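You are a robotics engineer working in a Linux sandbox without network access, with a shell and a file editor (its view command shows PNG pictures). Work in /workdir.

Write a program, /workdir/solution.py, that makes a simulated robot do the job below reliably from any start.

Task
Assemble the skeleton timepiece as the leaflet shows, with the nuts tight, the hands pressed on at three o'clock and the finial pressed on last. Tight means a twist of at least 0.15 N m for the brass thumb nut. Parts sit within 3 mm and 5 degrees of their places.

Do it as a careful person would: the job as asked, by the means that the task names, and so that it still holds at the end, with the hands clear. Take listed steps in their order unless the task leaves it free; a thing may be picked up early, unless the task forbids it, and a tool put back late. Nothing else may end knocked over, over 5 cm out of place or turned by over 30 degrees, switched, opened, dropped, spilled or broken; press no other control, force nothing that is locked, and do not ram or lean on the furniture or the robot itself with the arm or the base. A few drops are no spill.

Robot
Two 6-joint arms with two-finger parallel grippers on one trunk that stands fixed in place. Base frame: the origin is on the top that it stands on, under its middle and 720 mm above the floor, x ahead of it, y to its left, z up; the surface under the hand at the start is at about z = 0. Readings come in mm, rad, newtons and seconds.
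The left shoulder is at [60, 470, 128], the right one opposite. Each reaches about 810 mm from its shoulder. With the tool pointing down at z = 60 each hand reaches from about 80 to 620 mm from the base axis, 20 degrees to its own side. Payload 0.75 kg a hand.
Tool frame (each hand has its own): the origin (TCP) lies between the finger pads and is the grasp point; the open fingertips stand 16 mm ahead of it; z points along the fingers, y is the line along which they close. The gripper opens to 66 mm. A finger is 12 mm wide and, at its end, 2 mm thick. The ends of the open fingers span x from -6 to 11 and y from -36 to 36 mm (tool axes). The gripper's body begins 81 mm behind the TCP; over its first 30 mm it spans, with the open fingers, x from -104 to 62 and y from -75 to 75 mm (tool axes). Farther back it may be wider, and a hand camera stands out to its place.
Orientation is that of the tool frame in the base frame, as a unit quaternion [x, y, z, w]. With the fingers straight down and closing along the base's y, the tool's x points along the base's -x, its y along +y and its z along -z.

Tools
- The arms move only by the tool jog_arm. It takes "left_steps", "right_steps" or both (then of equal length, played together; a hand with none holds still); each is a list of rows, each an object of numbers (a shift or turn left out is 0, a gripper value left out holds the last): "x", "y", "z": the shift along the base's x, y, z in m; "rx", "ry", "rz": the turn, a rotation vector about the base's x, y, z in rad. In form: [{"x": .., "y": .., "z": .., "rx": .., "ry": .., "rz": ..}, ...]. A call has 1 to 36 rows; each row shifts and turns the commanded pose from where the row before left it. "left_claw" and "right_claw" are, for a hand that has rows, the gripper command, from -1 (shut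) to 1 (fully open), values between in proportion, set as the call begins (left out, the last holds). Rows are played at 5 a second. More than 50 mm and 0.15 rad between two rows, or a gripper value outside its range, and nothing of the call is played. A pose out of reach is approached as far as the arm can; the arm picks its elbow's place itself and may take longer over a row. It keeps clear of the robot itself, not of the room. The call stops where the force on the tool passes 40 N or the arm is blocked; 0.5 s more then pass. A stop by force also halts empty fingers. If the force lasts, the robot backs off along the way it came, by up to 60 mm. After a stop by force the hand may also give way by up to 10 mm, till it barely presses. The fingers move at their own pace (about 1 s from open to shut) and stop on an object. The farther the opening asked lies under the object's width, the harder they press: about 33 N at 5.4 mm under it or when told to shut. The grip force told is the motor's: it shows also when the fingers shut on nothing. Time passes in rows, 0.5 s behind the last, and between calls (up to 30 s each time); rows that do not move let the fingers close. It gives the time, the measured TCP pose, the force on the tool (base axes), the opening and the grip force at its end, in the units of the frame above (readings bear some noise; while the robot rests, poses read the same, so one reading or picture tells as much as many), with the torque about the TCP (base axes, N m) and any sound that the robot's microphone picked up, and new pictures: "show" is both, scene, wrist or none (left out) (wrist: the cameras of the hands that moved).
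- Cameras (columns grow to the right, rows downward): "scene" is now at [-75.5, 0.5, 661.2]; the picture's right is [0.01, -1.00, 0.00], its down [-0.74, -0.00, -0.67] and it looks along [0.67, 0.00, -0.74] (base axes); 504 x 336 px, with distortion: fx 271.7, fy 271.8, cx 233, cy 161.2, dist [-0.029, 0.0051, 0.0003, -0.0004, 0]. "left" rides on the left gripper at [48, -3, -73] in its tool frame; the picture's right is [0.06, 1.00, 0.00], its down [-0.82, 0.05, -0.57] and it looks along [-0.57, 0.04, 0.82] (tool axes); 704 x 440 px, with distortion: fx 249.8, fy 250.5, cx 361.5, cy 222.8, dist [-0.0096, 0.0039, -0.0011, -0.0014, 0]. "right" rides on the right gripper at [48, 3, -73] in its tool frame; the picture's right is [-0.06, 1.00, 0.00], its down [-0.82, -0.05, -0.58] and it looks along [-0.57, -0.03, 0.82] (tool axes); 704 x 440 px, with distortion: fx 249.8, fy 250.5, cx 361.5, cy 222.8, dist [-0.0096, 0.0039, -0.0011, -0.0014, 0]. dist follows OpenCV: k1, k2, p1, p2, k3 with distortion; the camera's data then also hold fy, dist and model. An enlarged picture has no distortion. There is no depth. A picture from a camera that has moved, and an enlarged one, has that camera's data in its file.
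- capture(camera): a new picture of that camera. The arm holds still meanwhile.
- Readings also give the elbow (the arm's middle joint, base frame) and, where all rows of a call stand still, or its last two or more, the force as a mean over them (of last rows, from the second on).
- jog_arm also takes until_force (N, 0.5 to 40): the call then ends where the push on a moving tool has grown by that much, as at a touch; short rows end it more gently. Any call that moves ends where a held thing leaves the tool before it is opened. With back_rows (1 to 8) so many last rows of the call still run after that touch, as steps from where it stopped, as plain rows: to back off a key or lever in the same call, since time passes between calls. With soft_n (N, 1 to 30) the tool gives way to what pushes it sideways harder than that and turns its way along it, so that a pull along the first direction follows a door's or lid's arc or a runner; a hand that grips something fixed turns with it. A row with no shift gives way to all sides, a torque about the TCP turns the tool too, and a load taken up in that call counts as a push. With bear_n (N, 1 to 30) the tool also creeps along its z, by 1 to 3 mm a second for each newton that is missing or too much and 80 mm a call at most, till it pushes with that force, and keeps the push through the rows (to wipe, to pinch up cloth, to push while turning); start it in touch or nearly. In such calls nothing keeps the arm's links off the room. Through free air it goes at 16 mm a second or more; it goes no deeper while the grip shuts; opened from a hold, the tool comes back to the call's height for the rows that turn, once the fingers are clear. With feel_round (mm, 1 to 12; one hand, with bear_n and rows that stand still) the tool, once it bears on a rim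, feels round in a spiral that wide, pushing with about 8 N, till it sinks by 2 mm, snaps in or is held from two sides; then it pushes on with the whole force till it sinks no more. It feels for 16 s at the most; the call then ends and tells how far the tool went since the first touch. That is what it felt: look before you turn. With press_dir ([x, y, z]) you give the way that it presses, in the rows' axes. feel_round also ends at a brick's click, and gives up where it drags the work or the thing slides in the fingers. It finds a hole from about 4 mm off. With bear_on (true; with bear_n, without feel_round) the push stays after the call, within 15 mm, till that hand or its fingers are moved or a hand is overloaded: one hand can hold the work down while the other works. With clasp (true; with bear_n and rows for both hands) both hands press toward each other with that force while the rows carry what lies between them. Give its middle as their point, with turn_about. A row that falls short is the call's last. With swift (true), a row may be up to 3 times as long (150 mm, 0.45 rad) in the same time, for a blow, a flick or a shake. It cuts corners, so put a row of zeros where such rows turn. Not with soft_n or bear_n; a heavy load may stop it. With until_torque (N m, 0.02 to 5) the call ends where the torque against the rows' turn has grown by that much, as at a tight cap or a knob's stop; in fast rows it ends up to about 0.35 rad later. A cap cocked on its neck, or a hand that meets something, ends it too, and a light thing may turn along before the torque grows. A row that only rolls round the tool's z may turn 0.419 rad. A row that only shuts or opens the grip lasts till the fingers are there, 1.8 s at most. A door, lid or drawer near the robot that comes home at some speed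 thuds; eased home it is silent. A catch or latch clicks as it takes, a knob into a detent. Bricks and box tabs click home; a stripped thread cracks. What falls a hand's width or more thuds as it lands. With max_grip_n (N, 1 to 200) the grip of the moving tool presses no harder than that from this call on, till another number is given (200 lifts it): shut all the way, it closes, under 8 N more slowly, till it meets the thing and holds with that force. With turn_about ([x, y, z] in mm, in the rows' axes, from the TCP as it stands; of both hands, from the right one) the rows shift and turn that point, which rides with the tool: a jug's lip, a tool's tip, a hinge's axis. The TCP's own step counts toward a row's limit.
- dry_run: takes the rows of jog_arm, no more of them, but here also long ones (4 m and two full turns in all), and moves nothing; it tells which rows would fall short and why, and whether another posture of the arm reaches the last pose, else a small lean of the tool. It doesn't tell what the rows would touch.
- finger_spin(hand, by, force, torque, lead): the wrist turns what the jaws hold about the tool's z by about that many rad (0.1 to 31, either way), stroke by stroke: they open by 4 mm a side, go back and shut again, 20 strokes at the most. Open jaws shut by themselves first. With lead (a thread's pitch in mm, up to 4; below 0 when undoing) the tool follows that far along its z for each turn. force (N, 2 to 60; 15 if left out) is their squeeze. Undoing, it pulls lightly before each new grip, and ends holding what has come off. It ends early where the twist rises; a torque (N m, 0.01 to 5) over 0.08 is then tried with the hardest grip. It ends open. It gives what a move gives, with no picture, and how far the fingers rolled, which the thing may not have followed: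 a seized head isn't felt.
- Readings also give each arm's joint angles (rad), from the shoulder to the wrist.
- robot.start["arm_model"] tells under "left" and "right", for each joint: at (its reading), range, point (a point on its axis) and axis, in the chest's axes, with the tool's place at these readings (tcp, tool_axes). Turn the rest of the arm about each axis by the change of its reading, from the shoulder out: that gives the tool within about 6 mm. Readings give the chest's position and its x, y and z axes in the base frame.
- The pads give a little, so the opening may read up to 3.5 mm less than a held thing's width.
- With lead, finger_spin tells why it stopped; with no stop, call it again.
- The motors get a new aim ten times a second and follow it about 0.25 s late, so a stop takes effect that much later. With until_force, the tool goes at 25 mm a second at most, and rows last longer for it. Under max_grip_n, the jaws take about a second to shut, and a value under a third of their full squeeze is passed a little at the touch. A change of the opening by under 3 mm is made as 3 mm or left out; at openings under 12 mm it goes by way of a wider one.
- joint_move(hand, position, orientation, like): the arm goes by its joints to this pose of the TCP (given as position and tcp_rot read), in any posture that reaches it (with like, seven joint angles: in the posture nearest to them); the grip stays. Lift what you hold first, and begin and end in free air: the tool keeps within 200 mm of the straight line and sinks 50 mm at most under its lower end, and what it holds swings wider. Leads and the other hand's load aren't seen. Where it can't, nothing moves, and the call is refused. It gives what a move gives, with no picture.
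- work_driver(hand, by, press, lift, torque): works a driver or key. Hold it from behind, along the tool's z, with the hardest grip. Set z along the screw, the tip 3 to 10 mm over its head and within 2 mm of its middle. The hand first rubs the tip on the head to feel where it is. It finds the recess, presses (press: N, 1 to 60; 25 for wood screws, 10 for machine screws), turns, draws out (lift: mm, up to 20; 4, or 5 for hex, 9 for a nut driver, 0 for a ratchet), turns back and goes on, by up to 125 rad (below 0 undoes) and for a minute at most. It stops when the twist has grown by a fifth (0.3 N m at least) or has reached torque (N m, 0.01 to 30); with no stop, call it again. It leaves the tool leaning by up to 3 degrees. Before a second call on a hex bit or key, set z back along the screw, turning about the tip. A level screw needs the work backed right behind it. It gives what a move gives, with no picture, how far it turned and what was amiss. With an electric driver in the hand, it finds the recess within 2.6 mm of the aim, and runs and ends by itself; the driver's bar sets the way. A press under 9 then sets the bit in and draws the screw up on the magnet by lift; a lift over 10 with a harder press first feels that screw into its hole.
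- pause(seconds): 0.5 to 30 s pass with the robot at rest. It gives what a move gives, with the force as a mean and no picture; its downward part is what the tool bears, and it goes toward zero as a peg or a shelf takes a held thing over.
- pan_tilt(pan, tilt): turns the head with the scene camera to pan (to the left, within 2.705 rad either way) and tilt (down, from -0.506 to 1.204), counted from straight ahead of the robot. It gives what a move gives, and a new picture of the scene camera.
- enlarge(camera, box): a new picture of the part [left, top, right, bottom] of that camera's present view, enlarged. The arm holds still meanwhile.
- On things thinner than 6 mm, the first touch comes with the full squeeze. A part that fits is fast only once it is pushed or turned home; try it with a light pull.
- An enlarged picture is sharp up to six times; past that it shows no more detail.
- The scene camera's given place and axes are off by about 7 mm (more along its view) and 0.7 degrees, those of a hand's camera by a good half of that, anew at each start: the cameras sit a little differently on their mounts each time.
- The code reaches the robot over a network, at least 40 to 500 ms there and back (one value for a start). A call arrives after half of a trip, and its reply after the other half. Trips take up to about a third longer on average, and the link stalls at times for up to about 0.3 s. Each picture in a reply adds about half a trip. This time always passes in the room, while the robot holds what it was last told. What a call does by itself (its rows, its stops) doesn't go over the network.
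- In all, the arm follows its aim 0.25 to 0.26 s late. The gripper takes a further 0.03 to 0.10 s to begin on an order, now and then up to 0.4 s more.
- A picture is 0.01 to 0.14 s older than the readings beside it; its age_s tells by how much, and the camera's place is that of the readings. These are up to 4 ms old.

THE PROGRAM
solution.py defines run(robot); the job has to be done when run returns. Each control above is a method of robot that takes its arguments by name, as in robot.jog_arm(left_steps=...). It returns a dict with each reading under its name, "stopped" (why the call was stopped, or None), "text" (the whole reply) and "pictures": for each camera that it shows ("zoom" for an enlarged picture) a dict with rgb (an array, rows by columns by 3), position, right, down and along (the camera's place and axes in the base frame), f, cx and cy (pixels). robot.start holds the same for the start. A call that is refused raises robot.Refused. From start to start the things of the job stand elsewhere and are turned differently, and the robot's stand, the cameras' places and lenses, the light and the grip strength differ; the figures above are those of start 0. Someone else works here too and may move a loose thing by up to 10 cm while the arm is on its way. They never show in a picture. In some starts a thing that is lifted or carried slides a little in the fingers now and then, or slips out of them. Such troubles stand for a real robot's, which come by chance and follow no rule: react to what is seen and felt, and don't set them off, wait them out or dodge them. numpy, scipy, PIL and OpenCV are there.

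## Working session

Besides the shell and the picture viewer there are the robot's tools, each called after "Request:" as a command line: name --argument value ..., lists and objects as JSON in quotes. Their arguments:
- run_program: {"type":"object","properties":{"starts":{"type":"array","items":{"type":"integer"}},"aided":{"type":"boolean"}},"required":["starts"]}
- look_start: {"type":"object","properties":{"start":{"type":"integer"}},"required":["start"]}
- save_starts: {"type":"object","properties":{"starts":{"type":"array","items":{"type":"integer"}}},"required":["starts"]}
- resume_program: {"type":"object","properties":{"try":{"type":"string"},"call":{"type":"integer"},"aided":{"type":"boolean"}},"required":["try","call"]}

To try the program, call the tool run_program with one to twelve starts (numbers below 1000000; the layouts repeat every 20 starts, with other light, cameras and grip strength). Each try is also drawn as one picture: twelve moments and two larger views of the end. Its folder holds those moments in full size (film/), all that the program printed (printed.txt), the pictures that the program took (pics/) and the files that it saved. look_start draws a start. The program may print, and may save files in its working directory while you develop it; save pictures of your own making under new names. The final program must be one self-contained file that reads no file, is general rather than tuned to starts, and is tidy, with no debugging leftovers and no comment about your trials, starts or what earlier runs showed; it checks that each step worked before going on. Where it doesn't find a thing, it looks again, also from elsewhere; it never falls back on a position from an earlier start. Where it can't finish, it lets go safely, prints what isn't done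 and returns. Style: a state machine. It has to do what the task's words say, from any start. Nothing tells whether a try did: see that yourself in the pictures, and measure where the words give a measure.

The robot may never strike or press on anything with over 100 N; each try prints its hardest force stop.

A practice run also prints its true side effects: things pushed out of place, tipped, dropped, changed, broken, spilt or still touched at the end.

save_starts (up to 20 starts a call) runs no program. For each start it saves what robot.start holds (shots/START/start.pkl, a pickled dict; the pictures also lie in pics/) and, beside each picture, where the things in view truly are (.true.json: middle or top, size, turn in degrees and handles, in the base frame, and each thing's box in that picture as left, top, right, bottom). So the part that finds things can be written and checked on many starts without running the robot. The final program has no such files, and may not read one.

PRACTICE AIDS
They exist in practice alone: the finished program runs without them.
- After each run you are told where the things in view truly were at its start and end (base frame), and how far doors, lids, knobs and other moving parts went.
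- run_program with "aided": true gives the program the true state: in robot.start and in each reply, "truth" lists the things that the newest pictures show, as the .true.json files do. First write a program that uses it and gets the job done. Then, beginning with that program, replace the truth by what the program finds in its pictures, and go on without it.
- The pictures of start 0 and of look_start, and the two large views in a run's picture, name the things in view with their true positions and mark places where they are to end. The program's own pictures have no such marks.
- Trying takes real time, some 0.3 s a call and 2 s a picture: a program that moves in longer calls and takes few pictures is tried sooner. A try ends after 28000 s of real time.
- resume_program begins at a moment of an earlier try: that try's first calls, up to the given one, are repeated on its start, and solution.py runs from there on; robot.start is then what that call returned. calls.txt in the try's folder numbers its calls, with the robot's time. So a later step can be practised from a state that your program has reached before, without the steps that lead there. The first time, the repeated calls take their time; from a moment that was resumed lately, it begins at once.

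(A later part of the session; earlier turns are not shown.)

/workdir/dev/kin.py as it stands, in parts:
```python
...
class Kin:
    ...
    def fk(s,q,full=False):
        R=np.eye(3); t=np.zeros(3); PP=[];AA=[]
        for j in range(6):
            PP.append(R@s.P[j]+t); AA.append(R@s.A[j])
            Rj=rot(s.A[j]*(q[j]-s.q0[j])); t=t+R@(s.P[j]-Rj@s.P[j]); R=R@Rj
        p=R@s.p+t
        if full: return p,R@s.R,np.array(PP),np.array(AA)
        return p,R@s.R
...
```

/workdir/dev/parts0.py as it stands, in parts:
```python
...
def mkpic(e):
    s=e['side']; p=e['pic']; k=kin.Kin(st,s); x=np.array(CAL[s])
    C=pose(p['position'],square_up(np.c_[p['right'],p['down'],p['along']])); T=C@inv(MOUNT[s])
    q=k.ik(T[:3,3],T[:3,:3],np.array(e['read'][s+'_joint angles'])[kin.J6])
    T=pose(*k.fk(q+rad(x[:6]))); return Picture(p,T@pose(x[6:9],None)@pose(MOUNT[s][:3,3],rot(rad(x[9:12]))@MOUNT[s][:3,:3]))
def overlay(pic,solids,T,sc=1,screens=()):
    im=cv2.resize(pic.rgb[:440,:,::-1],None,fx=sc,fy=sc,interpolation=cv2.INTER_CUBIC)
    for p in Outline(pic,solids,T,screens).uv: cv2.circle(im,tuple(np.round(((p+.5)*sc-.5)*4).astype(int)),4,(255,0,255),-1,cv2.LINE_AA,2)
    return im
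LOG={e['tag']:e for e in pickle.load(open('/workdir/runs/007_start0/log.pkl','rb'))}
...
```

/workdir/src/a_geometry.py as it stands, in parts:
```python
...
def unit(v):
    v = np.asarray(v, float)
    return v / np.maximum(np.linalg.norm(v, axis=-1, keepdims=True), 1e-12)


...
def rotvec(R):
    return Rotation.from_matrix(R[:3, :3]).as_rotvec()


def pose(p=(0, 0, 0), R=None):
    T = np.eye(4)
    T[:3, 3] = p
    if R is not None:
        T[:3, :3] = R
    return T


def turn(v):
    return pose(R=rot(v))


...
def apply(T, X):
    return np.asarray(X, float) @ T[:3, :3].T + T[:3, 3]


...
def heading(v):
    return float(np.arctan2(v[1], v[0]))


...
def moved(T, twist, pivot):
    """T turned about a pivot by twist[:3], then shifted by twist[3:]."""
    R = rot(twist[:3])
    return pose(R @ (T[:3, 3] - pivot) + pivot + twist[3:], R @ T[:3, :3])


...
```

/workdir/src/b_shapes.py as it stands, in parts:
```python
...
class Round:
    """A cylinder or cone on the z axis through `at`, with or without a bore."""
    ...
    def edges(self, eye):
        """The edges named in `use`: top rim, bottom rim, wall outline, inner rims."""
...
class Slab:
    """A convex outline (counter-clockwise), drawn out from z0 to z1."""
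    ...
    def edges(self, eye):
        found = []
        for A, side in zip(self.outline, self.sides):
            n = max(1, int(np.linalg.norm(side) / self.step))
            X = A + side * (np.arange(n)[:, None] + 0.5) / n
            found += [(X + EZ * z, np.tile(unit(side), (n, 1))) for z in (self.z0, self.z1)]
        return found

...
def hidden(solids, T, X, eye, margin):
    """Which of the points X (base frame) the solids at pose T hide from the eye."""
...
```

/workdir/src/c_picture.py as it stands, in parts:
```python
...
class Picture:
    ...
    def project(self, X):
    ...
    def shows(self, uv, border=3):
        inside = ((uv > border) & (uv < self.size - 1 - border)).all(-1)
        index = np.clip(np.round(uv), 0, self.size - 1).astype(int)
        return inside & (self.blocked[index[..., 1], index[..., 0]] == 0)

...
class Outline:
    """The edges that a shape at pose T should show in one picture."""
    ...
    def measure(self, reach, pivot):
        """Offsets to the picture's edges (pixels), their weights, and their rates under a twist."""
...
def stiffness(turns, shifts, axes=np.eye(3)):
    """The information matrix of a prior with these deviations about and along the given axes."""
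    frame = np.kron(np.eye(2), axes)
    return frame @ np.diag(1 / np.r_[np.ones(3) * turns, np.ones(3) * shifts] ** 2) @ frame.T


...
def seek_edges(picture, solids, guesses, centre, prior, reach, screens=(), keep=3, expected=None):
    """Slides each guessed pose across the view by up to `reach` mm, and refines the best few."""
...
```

View /workdir/view/m.png

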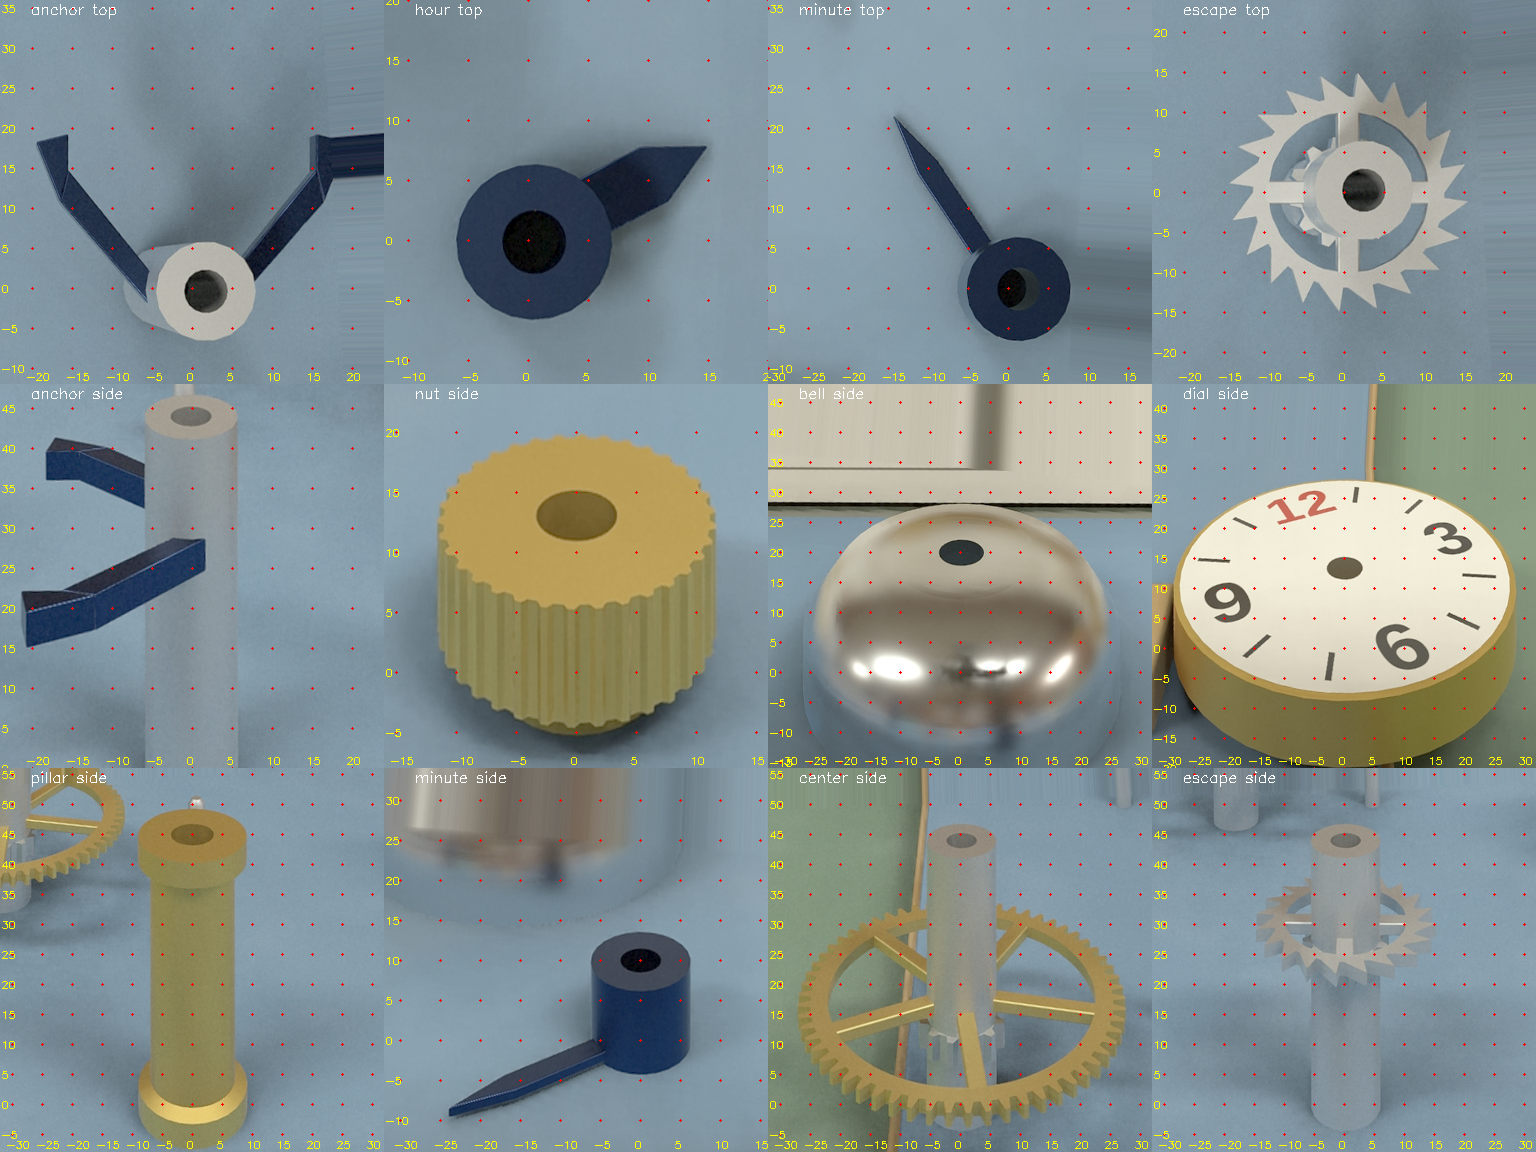

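```bash
cd /workdir/dev; cat > parts3.py <<'EOF'
from pfit import *
O=pickle.load(open('p1.pkl','rb'))
def gfit(name,shape,P,free,Ts,pics,h,reaches=(8,6,4,3,2,2,2),tilt=.003,yaw=False):
    P={k:v+1e-3*np.pi for k,v in P.items()}; P0=dict(P); Ts=list(Ts); c=np.array([0,0,h*1.]); T0=list(Ts)
    for reach in reaches:
        n=len(free); H=np.zeros((n+6*len(pics),)*2); b=np.zeros(len(H)); allr=[]
        rows=[]
        for i,(pic,T) in enumerate(zip(pics,Ts)):
            sol=shape(P); eye=apply(inv(T),pic.eye); ed=lambda s:np.vstack([e[0] for q in s for e in q.edges(eye)])
            X=ed(sol); seen=~hidden(sol,np.eye(4),X,eye,-.06); seen[seen]=pic.shows(pic.project(apply(T,X[seen])))
            o=Outline(pic,sol,T); off,w,J=o.measure(reach,apply(T,c)); F=np.zeros((len(off),len(H))); F[:,n+6*i:n+6*i+6]=J
            for k,f in enumerate(free): F[:,k]=(((ed(shape({**P,f:P[f]+1e-5}))-X)[seen]@T[:3,:3].T)*J[:,3:]).sum(1)*1e5
            rows.append((off,w,F))
        off,w,F=(np.concatenate(m) for m in zip(*rows)); Pr=np.zeros_like(H); e=np.zeros(len(H)); Pr[:n,:n]=np.eye(n)/1.5**2; e[:n]=[P[f]-P0[f] for f in free]
        for i,pic in enumerate(pics):
            d=unit(apply(T0[i],c)-pic.eye); s=slice(n+6*i,n+6*i+6); Pr[s,s]=stiffness([tilt,tilt,.1],2); Pr[n+6*i+3:n+6*i+6,n+6*i+3:n+6*i+6]+=np.outer(d,d)/.1**2
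            e[s]=np.r_[rotvec(Ts[i][:3,:3]@T0[i][:3,:3].T),apply(Ts[i],c)-apply(T0[i],c)]
        x=np.zeros(len(H))
        for sp in(reach/2,max(reach/4,.5),max(reach/6,.4)):
            ww=w/(1+((F@x-off)/sp)**2)**2/(.25+sp**2); x=np.linalg.solve(F.T@(F*ww[:,None])+Pr,F.T@(ww*off)-Pr@e)
        for k,f in enumerate(free): P[f]+=x[k]
        Ts=[moved(T,x[n+6*i:n+6*i+6],apply(T,c)) for i,T in enumerate(Ts)]
    print(name,{k:round(float(P[k]),2) for k in free},'sup',((w>0)*np.exp(-.5*(F@x-off)**2)).mean().round(2),Ts[0][:3,2],Ts[1][:3,2],np.degrees(heading(Ts[0][:3,0])).round(1))
    return [overlay(p,shape(P),T) for p,T in zip(pics,Ts)]
def wheel(P): return [Round('',0,44,P['r'],bore=P['b']),Round('',P['z']-P['t'],P['z'],P['tip'],bore=P['ri'],edges='tbi'),Round('',P['z']-P['t'],P['z'],P['root'],bore=P['ri'],edges='t')]
def barrel(P): return [Round('',0,44,P['r'],bore=P['b']),Round('',P['z']-P['t'],P['z'],P['tip'],edges='tb'),Round('',P['z']-P['t'],P['z'],P['root'],edges='t'),Round('',P['z0'],P['z']-P['t'],P['rd'],edges='bw')]
def anchor(P):
    s=[Round('',0,44,P['r'],bore=P['b'])]
    for o in([(P['ax'],P['ay']),(P['bx'],P['by']),(P['cx'],P['cy']),(P['dx'],P['dy'])],[(P['bx'],P['by']),(P['ex'],P['ey']),(P['fx'],P['fy']),(P['cx'],P['cy'])]):
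        s+=[Slab('',P['z']-P['t'],P['z'],o),Slab('',P['z']-P['t'],P['z'],[(-x,y) for x,y in o[::-1]])]
    return s
def hand(P): return [Round('',0,10,P['r'],bore=P['b']),Slab('',P['z0'],P['z1'],[(5,-P['w0']),(P['k'],-P['w']),(P['L'],0),(P['k'],P['w']),(5,P['w0'])],1)]
def pillar(P): return [Round('',0,P['f'],P['R'],bore=P['b']),Round('',P['f'],P['g'],P['R'],P['r'],edges='t'),Round('',P['g'],45-P['g'],P['r'],edges='w'),Round('',45-P['g'],45-P['f'],P['r'],P['R'],edges='',bore=P['b']),Round('',45-P['f'],45,P['R'],bore=P['b'])]
def nut(P): return [Round('',P['z'],13,P['R'],bore=P['b']),Round('',P['z'],13,P['root'],bore=P['b'],edges='tb'),Round('',0,P['z'],P['r'],bore=P['b'])]
def dial(P): return [Round('',P['z0'],13,P['R']),Round('',13,13+P['t'],P['r'],edges='t'),Round('',13,13.01+P['t'],P['b'],edges='t')]
def stem(P): return [Round('',0,50,P['r'],bore=P['b'])]
def finial(P): return [Round('',0,P['z'],P['r']),Round('',P['z'],P['z2'],P['r'],P['r2'],edges='tw'),Round('',P['z2'],13,P['r2'],P['r3'],edges='w')]
def bell(P):
    Z=[0,4,9,13,16,18.5,20]; R=[26,P['r1'],P['r2'],P['r3'],P['r4'],P['r5'],P['r6']]
    return [Round('',Z[i],Z[i+1],R[i],R[i+1],edges='bw' if i==0 else 't' if i<5 else '') for i in range(6)]+[Round('',19,20.01,P['b'],edges='t')]
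pp=lambda n:[mkpic(LOG[n+'_'+v]) for v in('top','side')]
ims=[]
def go(n,shape,P,h,fixed=(),Ts=None,**k): ims.extend(gfit(n,shape,P,[f for f in P if f not in fixed],Ts or O[n],pp(n),h,**k))
for n,z,ri,tip in(('center',19,22,26.5),('third',23,18,22.5),('fourth',27,15,19.5),('escape',31,10,14.5)): go(n,wheel,dict(r=5.9,b=2.2,z=z,t=3,ri=ri,tip=tip,root=tip-2.2),44,reaches=(4,3,2,2,2))
# barrel: truth centre, tilt 19
best=[]
Pb=dict(r=5.9,b=2.2,z=15,t=3,tip=29.5,root=27.3,z0=2,rd=25)
for pic in pp('barrel'):
    G=[pose(np.array([544,378,29.])-R@[0,0,22],R) for R in [rot(rad(19)*np.array([-np.sin(a),np.cos(a),0])) for a in np.arange(0,1.6,.08)]]
    best.append(seek_edges(pic,barrel(Pb),G,np.array([0,0,22.]),stiffness(.02,.7),4).T)
go('barrel',barrel,Pb,44,Ts=best,tilt=.02,reaches=(14,10,8,6,4,3,2,2))
go('anchor',anchor,dict(r=5.8,b=2.5,z=31,t=4,ax=5,ay=-1.5,bx=16.4,by=11,cx=15.3,cy=14,dx=3.3,dy=1,ex=19.3,ey=18.3,fx=15.3,fy=19),44,fixed=('ax','dx'))
go('hour',hand,dict(r=6.2,b=2.5,z0=0,z1=1.5,w0=2.3,w=2.6,k=11.5,L=16.8),10,Ts=[t@turn(EZ*rad(28)) for t in O['hour']],fixed=('z0',))
go('minute',hand,dict(r=6.2,b=2.5,z0=0,z1=1.5,w0=1.3,w=1.4,k=18,L=25.7),10,Ts=[t@turn(EZ*rad(124)) for t in O['minute']],fixed=('z0',))
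go('pillar',pillar,dict(R=9,r=7,f=3.8,g=5.5,b=3.6),45)
go('nut',nut,dict(R=11.6,root=11,z=3,r=7.5,b=3.4),13,reaches=(3,2,2,2))
go('dial',dial,dict(R=28,r=27,b=3,t=.35,z0=0),13,reaches=(12,6,3,2,2))
go('stem',stem,dict(r=8,b=3.6),50)
go('bell',bell,dict(r1=26,r2=25.2,r3=23,r4=19.5,r5=13.5,r6=6,b=3.7),20,reaches=(10,6,4,3))
Pf=dict(r=6.5,z=8.5,z2=11.5,r2=5,r3=2); Ts=[seek_edges(p,finial(Pf),[pose([520,-345,10])],np.array([0,0,6.]),stiffness(.003,1),25).T for p in pp('finial')]
ps=pp('finial'); A=np.zeros((3,3)); bb=np.zeros(3)
for pic,t in zip(ps,Ts): d=unit(apply(t,[0,0,6])-pic.eye); Pm=np.eye(3)-np.outer(d,d); A+=Pm; bb+=Pm@pic.eye
p=np.linalg.solve(A,bb); print(p); Ts=[pose(pic.eye+unit(apply(t,[0,0,6])-pic.eye)*np.linalg.norm(p-pic.eye)-apply(t,[0,0,6]))@t for pic,t in zip(ps,Ts)]
go('finial',finial,Pf,6,Ts=Ts)
sel=[1,8,9,10,11,12,13,17,19,21,24,25,26,27,23,15]
ims=[cv2.resize(ims[i][:,90:614],(393,330),interpolation=cv2.INTER_AREA) for i in sel]
cv2.imwrite('/workdir/view/m.png',np.vstack([np.hstack(ims[i:i+4]) for i in range(0,16,4)]))
EOF
python parts3.py
```

```text
center {'r': 5.72, 'b': 2.49, 'z': 18.88, 't': 2.04, 'ri': 21.97, 'tip': 26.81, 'root': 24.83} sup 0.56 [-0.  0.  1.] [-0. -0.  1.] -0.0
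third {'r': 5.72, 'b': 2.49, 'z': 23.02, 't': 2.06, 'ri': 17.98, 'tip': 22.81, 'root': 20.84} sup 0.63 [-0.  0.  1.] [-0.01  0.    1.  ] -0.0
fourth {'r': 5.72, 'b': 2.49, 'z': 27.03, 't': 2.04, 'ri': 15.01, 'tip': 19.85, 'root': 17.87} sup 0.62 [-0.  0.  1.] [-0.  0.  1.] 0.0
escape {'r': 5.74, 'b': 2.49, 'z': 31.04, 't': 2.31, 'ri': 10.04, 'tip': 14.6, 'root': 12.01} sup 0.49 [-0.  0.  1.] [-0.  0.  1.] 0.0
barrel {'r': 5.74, 'b': 2.5, 'z': 14.09, 't': 2.06, 'tip': 29.8, 'root': 29.8, 'z0': 0.09, 'rd': 25.02} sup 0.82 [0.32 0.   0.95] [0.32 0.   0.95] -2.4
anchor {'r': 5.77, 'b': 2.51, 'z': 31.72, 't': 3.8, 'ay': -2.16, 'bx': 16.39, 'by': 10.85, 'cx': 15.42, 'cy': 14.9, 'dy': -0.08, 'ex': 19.57, 'ey': 18.38, 'fx': 15.44, 'fy': 19.36} sup 0.88 [-0.  0.  1.] [-0.  0.  1.] 0.0
hour {'r': 6.17, 'b': 2.52, 'z1': 1.6, 'w0': 2.38, 'w': 2.57, 'k': 11.87, 'L': 16.91} sup 0.9 [-0.  0.  1.] [-0. -0.  1.] 27.8
minute {'r': 6.18, 'b': 2.53, 'z1': 1.44, 'w0': 1.53, 'w': 1.53, 'k': 18.23, 'L': 26.19} sup 0.88 [-0.  0.  1.] [-0. -0.  1.] 123.6
pillar {'R': 9.0, 'r': 6.99, 'f': 3.97, 'g': 4.97, 'b': 3.51} sup 0.89 [-0.  0.  1.] [0. 0. 1.] 0.0
nut {'R': 11.53, 'root': 11.05, 'z': 2.63, 'r': 7.5, 'b': 3.35} sup 0.52 [-0. -0.  1.] [-0.  0.  1.] -0.0
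dial {'R': 27.95, 'r': 27.05, 'b': 2.96, 't': 0.42, 'z0': 0.33} sup 0.77 [-0.  0.  1.] [-0.  0.  1.] 0.0
stem {'r': 7.97, 'b': 3.54} sup 0.92 [-0. -0.  1.] [0. 0. 1.] -0.1
bell {'r1': 26.08, 'r2': 25.99, 'r3': 22.7, 'r4': 19.52, 'r5': 13.56, 'r6': 6.0, 'b': 3.69} sup 0.37 [-0. -0.  1.] [-0.  0.  1.] 0.0
[ 509.98 -348.81   15.15]
finial {'r': 6.53, 'z': 8.0, 'z2': 10.84, 'r2': 5.71, 'r3': 2.0} sup 0.59 [ 0. -0.  1.] [ 0. -0.  1.] -0.0
```

View /workdir/view/m.png

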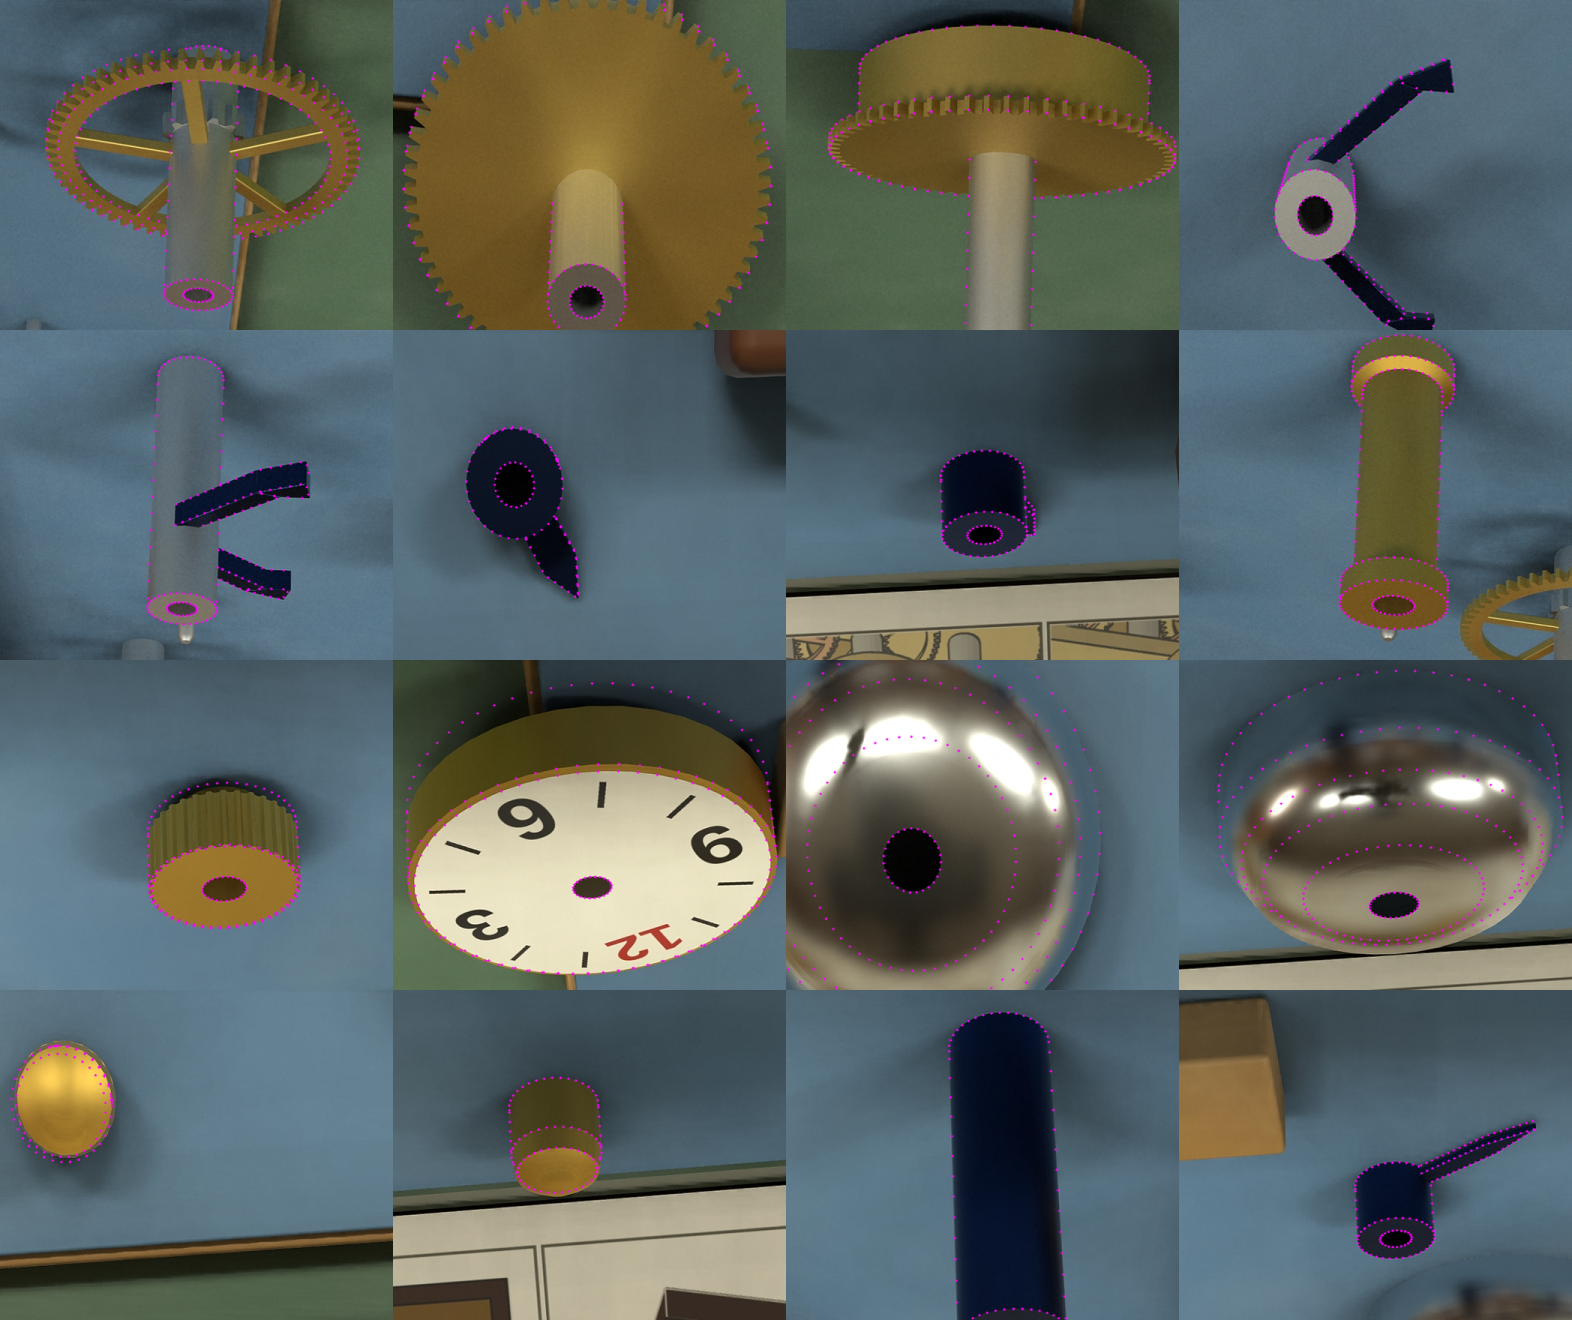

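```bash
cd /workdir
df -h /workdir | tail -1; cd dev; python - <<'EOF'
import kin,pickle,numpy as np
np.set_printoptions(suppress=True,linewidth=170,precision=3)
for s in(0,12):
  st=pickle.load(open(f'../shots/{s}/start.pkl','rb'))
  for side in('left','right'):
    k=kin.Kin(st,side); p,R,P,A=k.fk(np.zeros(6),True); print(s,side,p,R.ravel()); print(np.c_[P,A]); 
  print(st['arm_model']['left']['range'],st['arm_model']['right']['range'])
print({k:v for k,v in st['pictures']['left'].items() if k!='rgb'})
print([k for k in st])
EOF
cat ../solution.py; ls ../runs/010_start0; head -50 ../runs/010_start0/printed.txt
```

```text
/dev/vda        252G  1.9G   80G   3% /
0 left [119.608 470.008 927.722] [ 1.     0.001 -0.001 -0.001  1.    -0.     0.001  0.     1.   ]
[[ 60.1   470.     80.      0.      0.     -1.   ]
 [ 60.1   470.    128.     -0.      1.      0.   ]
 [119.685 470.008 428.03   -0.      1.     -0.   ]
 [119.693 470.028 627.99    0.      0.     -1.   ]
 [119.649 469.967 727.984  -0.      1.      0.   ]
 [119.645 470.029 832.704   0.      0.     -1.   ]]
0 right [ 119.612 -470.055  927.826] [ 1.    -0.001 -0.001  0.001  1.    -0.     0.001  0.     1.   ]
[[  60.1   -470.      80.       0.       0.       1.   ]
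 [  60.1   -470.     128.       0.       1.       0.   ]
 [ 119.639 -470.035  428.036    0.       1.       0.   ]
 [ 119.626 -470.029  628.043    0.      -0.       1.   ]
 [ 119.626 -469.996  728.086   -0.       1.       0.   ]
 [ 119.681 -470.031  832.907   -0.      -0.       1.   ]]
[[-3.05433, 3.05433], [-1.81514, 1.22173], [0.0, 0.0], [0.03491, 3.10669], [-3.05433, 3.05433], [-1.8326, 2.19911], [-3.05433, 3.05433]] [[-3.05433, 3.05433], [-1.81514, 1.22173], [0.0, 0.0], [0.03491, 3.10669], [-3.05433, 3.05433], [-1.8326, 2.19911], [-3.05433, 3.05433]]
12 left [119.519 470.126 927.828] [ 1.     0.001 -0.001 -0.001  1.    -0.     0.001  0.     1.   ]
[[ 59.9   470.1    80.      0.      0.     -1.   ]
 [ 59.9   470.1   128.      0.      1.      0.   ]
 [119.448 470.126 428.058   0.      1.     -0.   ]
 [119.53  470.054 628.05   -0.      0.     -1.   ]
 [119.528 470.126 728.083   0.      1.      0.   ]
 [119.566 470.138 832.808  -0.      0.     -1.   ]]
12 right [ 119.426 -469.935  927.795] [ 1.    -0.001 -0.001  0.001  1.    -0.     0.001  0.     1.   ]
[[  59.9   -469.9     80.       0.       0.       1.   ]
 [  59.9   -469.9    128.       0.       1.       0.   ]
 [ 119.412 -469.886  428.055    0.       1.      -0.   ]
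 [ 119.46  -469.874  628.114    0.       0.       1.   ]
 [ 119.497 -469.915  728.043    0.       1.      -0.   ]
 [ 119.481 -469.886  832.77     0.      -0.       1.   ]]
[[-3.05433, 3.05433], [-1.81514, 1.22173], [0.0, 0.0], [0.03491, 3.10669], [-3.05433, 3.05433], [-1.8326, 2.19911], [-3.05433, 3.05433]] [[-3.05433, 3.05433], [-1.81514, 1.22173], [0.0, 0.0], [0.03491, 3.10669], [-3.05433, 3.05433], [-1.8326, 2.19911], [-3.05433, 3.05433]]
{'position': array([242.4, 202. , 366.5]), 'right': array([-0.057,  0.998,  0.016]), 'down': array([0.825, 0.038, 0.564]), 'along': array([ 0.562,  0.045, -0.826]), 'f': 249.8, 'cx': 361.5, 'cy': 222.8, 'fy': 250.5, 'dist': array([-0.01 ,  0.004, -0.001, -0.001,  0.   ]), 'model': 'radial', 'age_s': 0.113}
['stopped', 'text', 't', 'left_position', 'left_tcp_rot', 'left_wrist_force', 'left_torque', 'left_grip_width', 'left_gripper_force', 'left_joint angles', 'left_elbow', 'right_position', 'right_tcp_rot', 'right_wrist_force', 'right_torque', 'right_grip_width', 'right_gripper_force', 'right_joint angles', 'right_elbow', 'chest position', 'chest axes', 'pictures', 'arm_model']
import sys; sys.path.insert(0,'/workdir/dev')
from lib0 import *
from kin import Kin,J6
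def run(robot):
    log=[]
    L=Arm(robot,'left',log); R=Arm(robot,'right',log)
    k=Kin(robot.start,'left')
    R.goto([280,-250,250],ori())
    L.goto([396,40,160],ori(-50,20))
    def qr():
        return k.ik(*L.pose(),np.array(L.r['left_joint angles'])[J6])
    q0=k.ik(L.cp,L.cR,qr()); out=[]
    def cmd(qs,still=1):
        rows=[]; p,Rm=L.cp,L.cR
        for q in qs:
            p1,R1=k.fk(q); rows.append(np.r_[p1-p,Rot.from_matrix(R1@Rm.T).as_rotvec()]); p,Rm=p1,R1
        L.jog(rows+[np.zeros(6)]*still)
        out.append((qs[-1]-q0,qr()-q0,np.array(L.r['left_joint angles'])[J6]-q0,L.r['left_wrist_force'],L.r['left_torque'],L.r['t']))
    seq=list(range(0,12))+list(range(12,-12,-1))+list(range(-12,6))
    for i in seq: cmd([q0+i*0.0015*np.array([1,1,1,1.5,1.5,1.5])])
    for i in range(5):
        L.r=robot.pause(seconds=2); out.append((out[-1][0],qr()-q0,np.array(L.r['left_joint angles'])[J6]-q0,L.r['left_wrist_force'],L.r['left_torque'],L.r['t']))
    pickle.dump(out,open('out.pkl','wb')); print(q0)
calls.txt
film
film.png
out.pkl
pics
printed.txt
solution.py
[ 0.91277813  0.42861443  1.2370933  -0.01518562  1.12796125  0.04347749]
```

```bash
cd /workdir; python - <<'EOF'
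import pickle,numpy as np
np.set_printoptions(suppress=True,linewidth=170,precision=1)
o=pickle.load(open('runs/010_start0/out.pkl','rb'))
for e in o[::2]: print('%5.1f'%(e[0][0]*1e3),e[1]*1e3,np.array(e[3]),round(e[5],1))
EOF
```

```text
  0.0 [-5.1 -5.9 16.3 14.3  6.8 -2.8] [-6.7  7.3 -1.6] 5.6
  3.0 [-4.7 -3.8 17.3 17.3  4.6 -5. ] [-2.6  4.3 -0.8] 7.7
  6.0 [-2.4  0.3 15.  24.9  9.9 -2.1] [0.  0.7 0.9] 9.8
  9.0 [-0.7  3.8 20.8 27.3 14.9 -0.3] [-0.7  3.3  0.3] 11.9
 12.0 [ 1.   5.8 22.3 34.2 16.8  2.2] [0.4 1.2 2.5] 13.9
 15.0 [ 3.2  9.9 25.5 38.1 18.4  6. ] [ 2.  -1.9  3.1] 16.0
 18.0 [ 7.6 14.1 27.1 41.2 30.2 14.9] [-2.5  4.9 -0.6] 18.1
 15.0 [ 6.8 14.1 29.6 43.3 22.5 13.4] [-2.7  2.  -1. ] 20.1
 12.0 [ 7.5 14.8 26.9 35.7 26.4  7.3] [-2.4  4.3 -1.5] 22.4
  9.0 [ 7.1 15.  22.7 33.4 22.4  9.3] [-3.6  5.4 -2.9] 24.6
  6.0 [ 5.9 14.  23.5 30.1 11.1  6.2] [-1.7  0.5 -3.8] 26.7
  3.0 [ 1.5 13.2 22.8 24.2  2.6 -0. ] [ 2.  -2.9 -1. ] 28.8
  0.0 [-0.2 13.1 19.1 20.5  2.  -5.1] [-1.8  0.4 -2.3] 30.9
 -3.0 [ -2.2  12.4  11.   12.3   1.8 -10.2] [-2.4  0.4 -3.7] 32.9
 -6.0 [ -5.1  11.5   8.7   8.8  -4.  -14.8] [-0.9  0.5 -4.5] 35.0
 -9.0 [-12.2   9.3   9.    9.  -12.  -24.7] [-0.2 -0.4 -4.8] 37.1
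-12.0 [-13.8   8.3   4.    2.  -16.  -25.2] [-0.4  0.3 -4.2] 39.2
-15.0 [-17.3   3.4   0.5  -0.3 -23.9 -28.9] [-0.3 -0.4 -2.2] 41.2
-18.0 [-17.7   2.8  -4.8 -12.3 -19.2 -28.7] [-0.1 -0.7 -3.3] 43.3
-15.0 [-19.9   2.9  -5.3   0.6 -24.2 -35.4] [ 5.  -7.4 -0.2] 45.4
-12.0 [-19.7   1.9  -5.2  -0.7 -16.  -34. ] [ 2.5 -3.1 -0.8] 47.6
 -9.0 [-18.2   1.6  -6.2   3.  -10.1 -30.9] [ 4.5 -5.5  1.1] 49.7
 -6.0 [-19.8   1.7   2.   12.3 -11.2 -35. ] [ 3.1 -3.5  1.8] 51.8
 -3.0 [-12.6   1.1   5.1   8.5  -2.4 -15.9] [ 5.  -6.1  2.2] 53.8
  0.0 [-10.2   0.7  11.6  13.9  -0.4 -12.4] [-0.1  0.9 -1.1] 55.9
  3.0 [-4.2  2.2 10.8 13.3  7.  -3.5] [-0.5  1.6  0.1] 58.0
  6.0 [-4.   0.9 16.6 22.8  7.1 -5. ] [ 2.7 -2.6  2.9] 60.1
  7.5 [-4.   2.  17.  32.3  9.7 -5.8] [ 1.4 -0.4  2.5] 63.8
  7.5 [-2.9  2.6 20.2 30.3  7.  -6. ] [ 0.4 -1.1  1.4] 69.0
  7.5 [-2.1  2.9 21.  31.1  7.6 -5.5] [1.1 0.2 1.7] 74.4
```

```bash
cd /workdir; python - <<'EOF'
import pickle,numpy as np,cv2
ims=[]
for s in range(20):
    st=pickle.load(open(f'shots/{s}/start.pkl','rb')); im=st['pictures']['left' if s%2 else 'right']['rgb'][:,:,::-1]
    im=cv2.resize(im,(400,250),interpolation=cv2.INTER_AREA); cv2.putText(im,str(s),(3,14),0,.5,(0,255,255)); ims.append(im)
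cv2.imwrite('view/m.png',np.vstack([np.hstack(ims[i:i+4]) for i in range(0,20,4)]))
EOF
```

```text
(no output)
```

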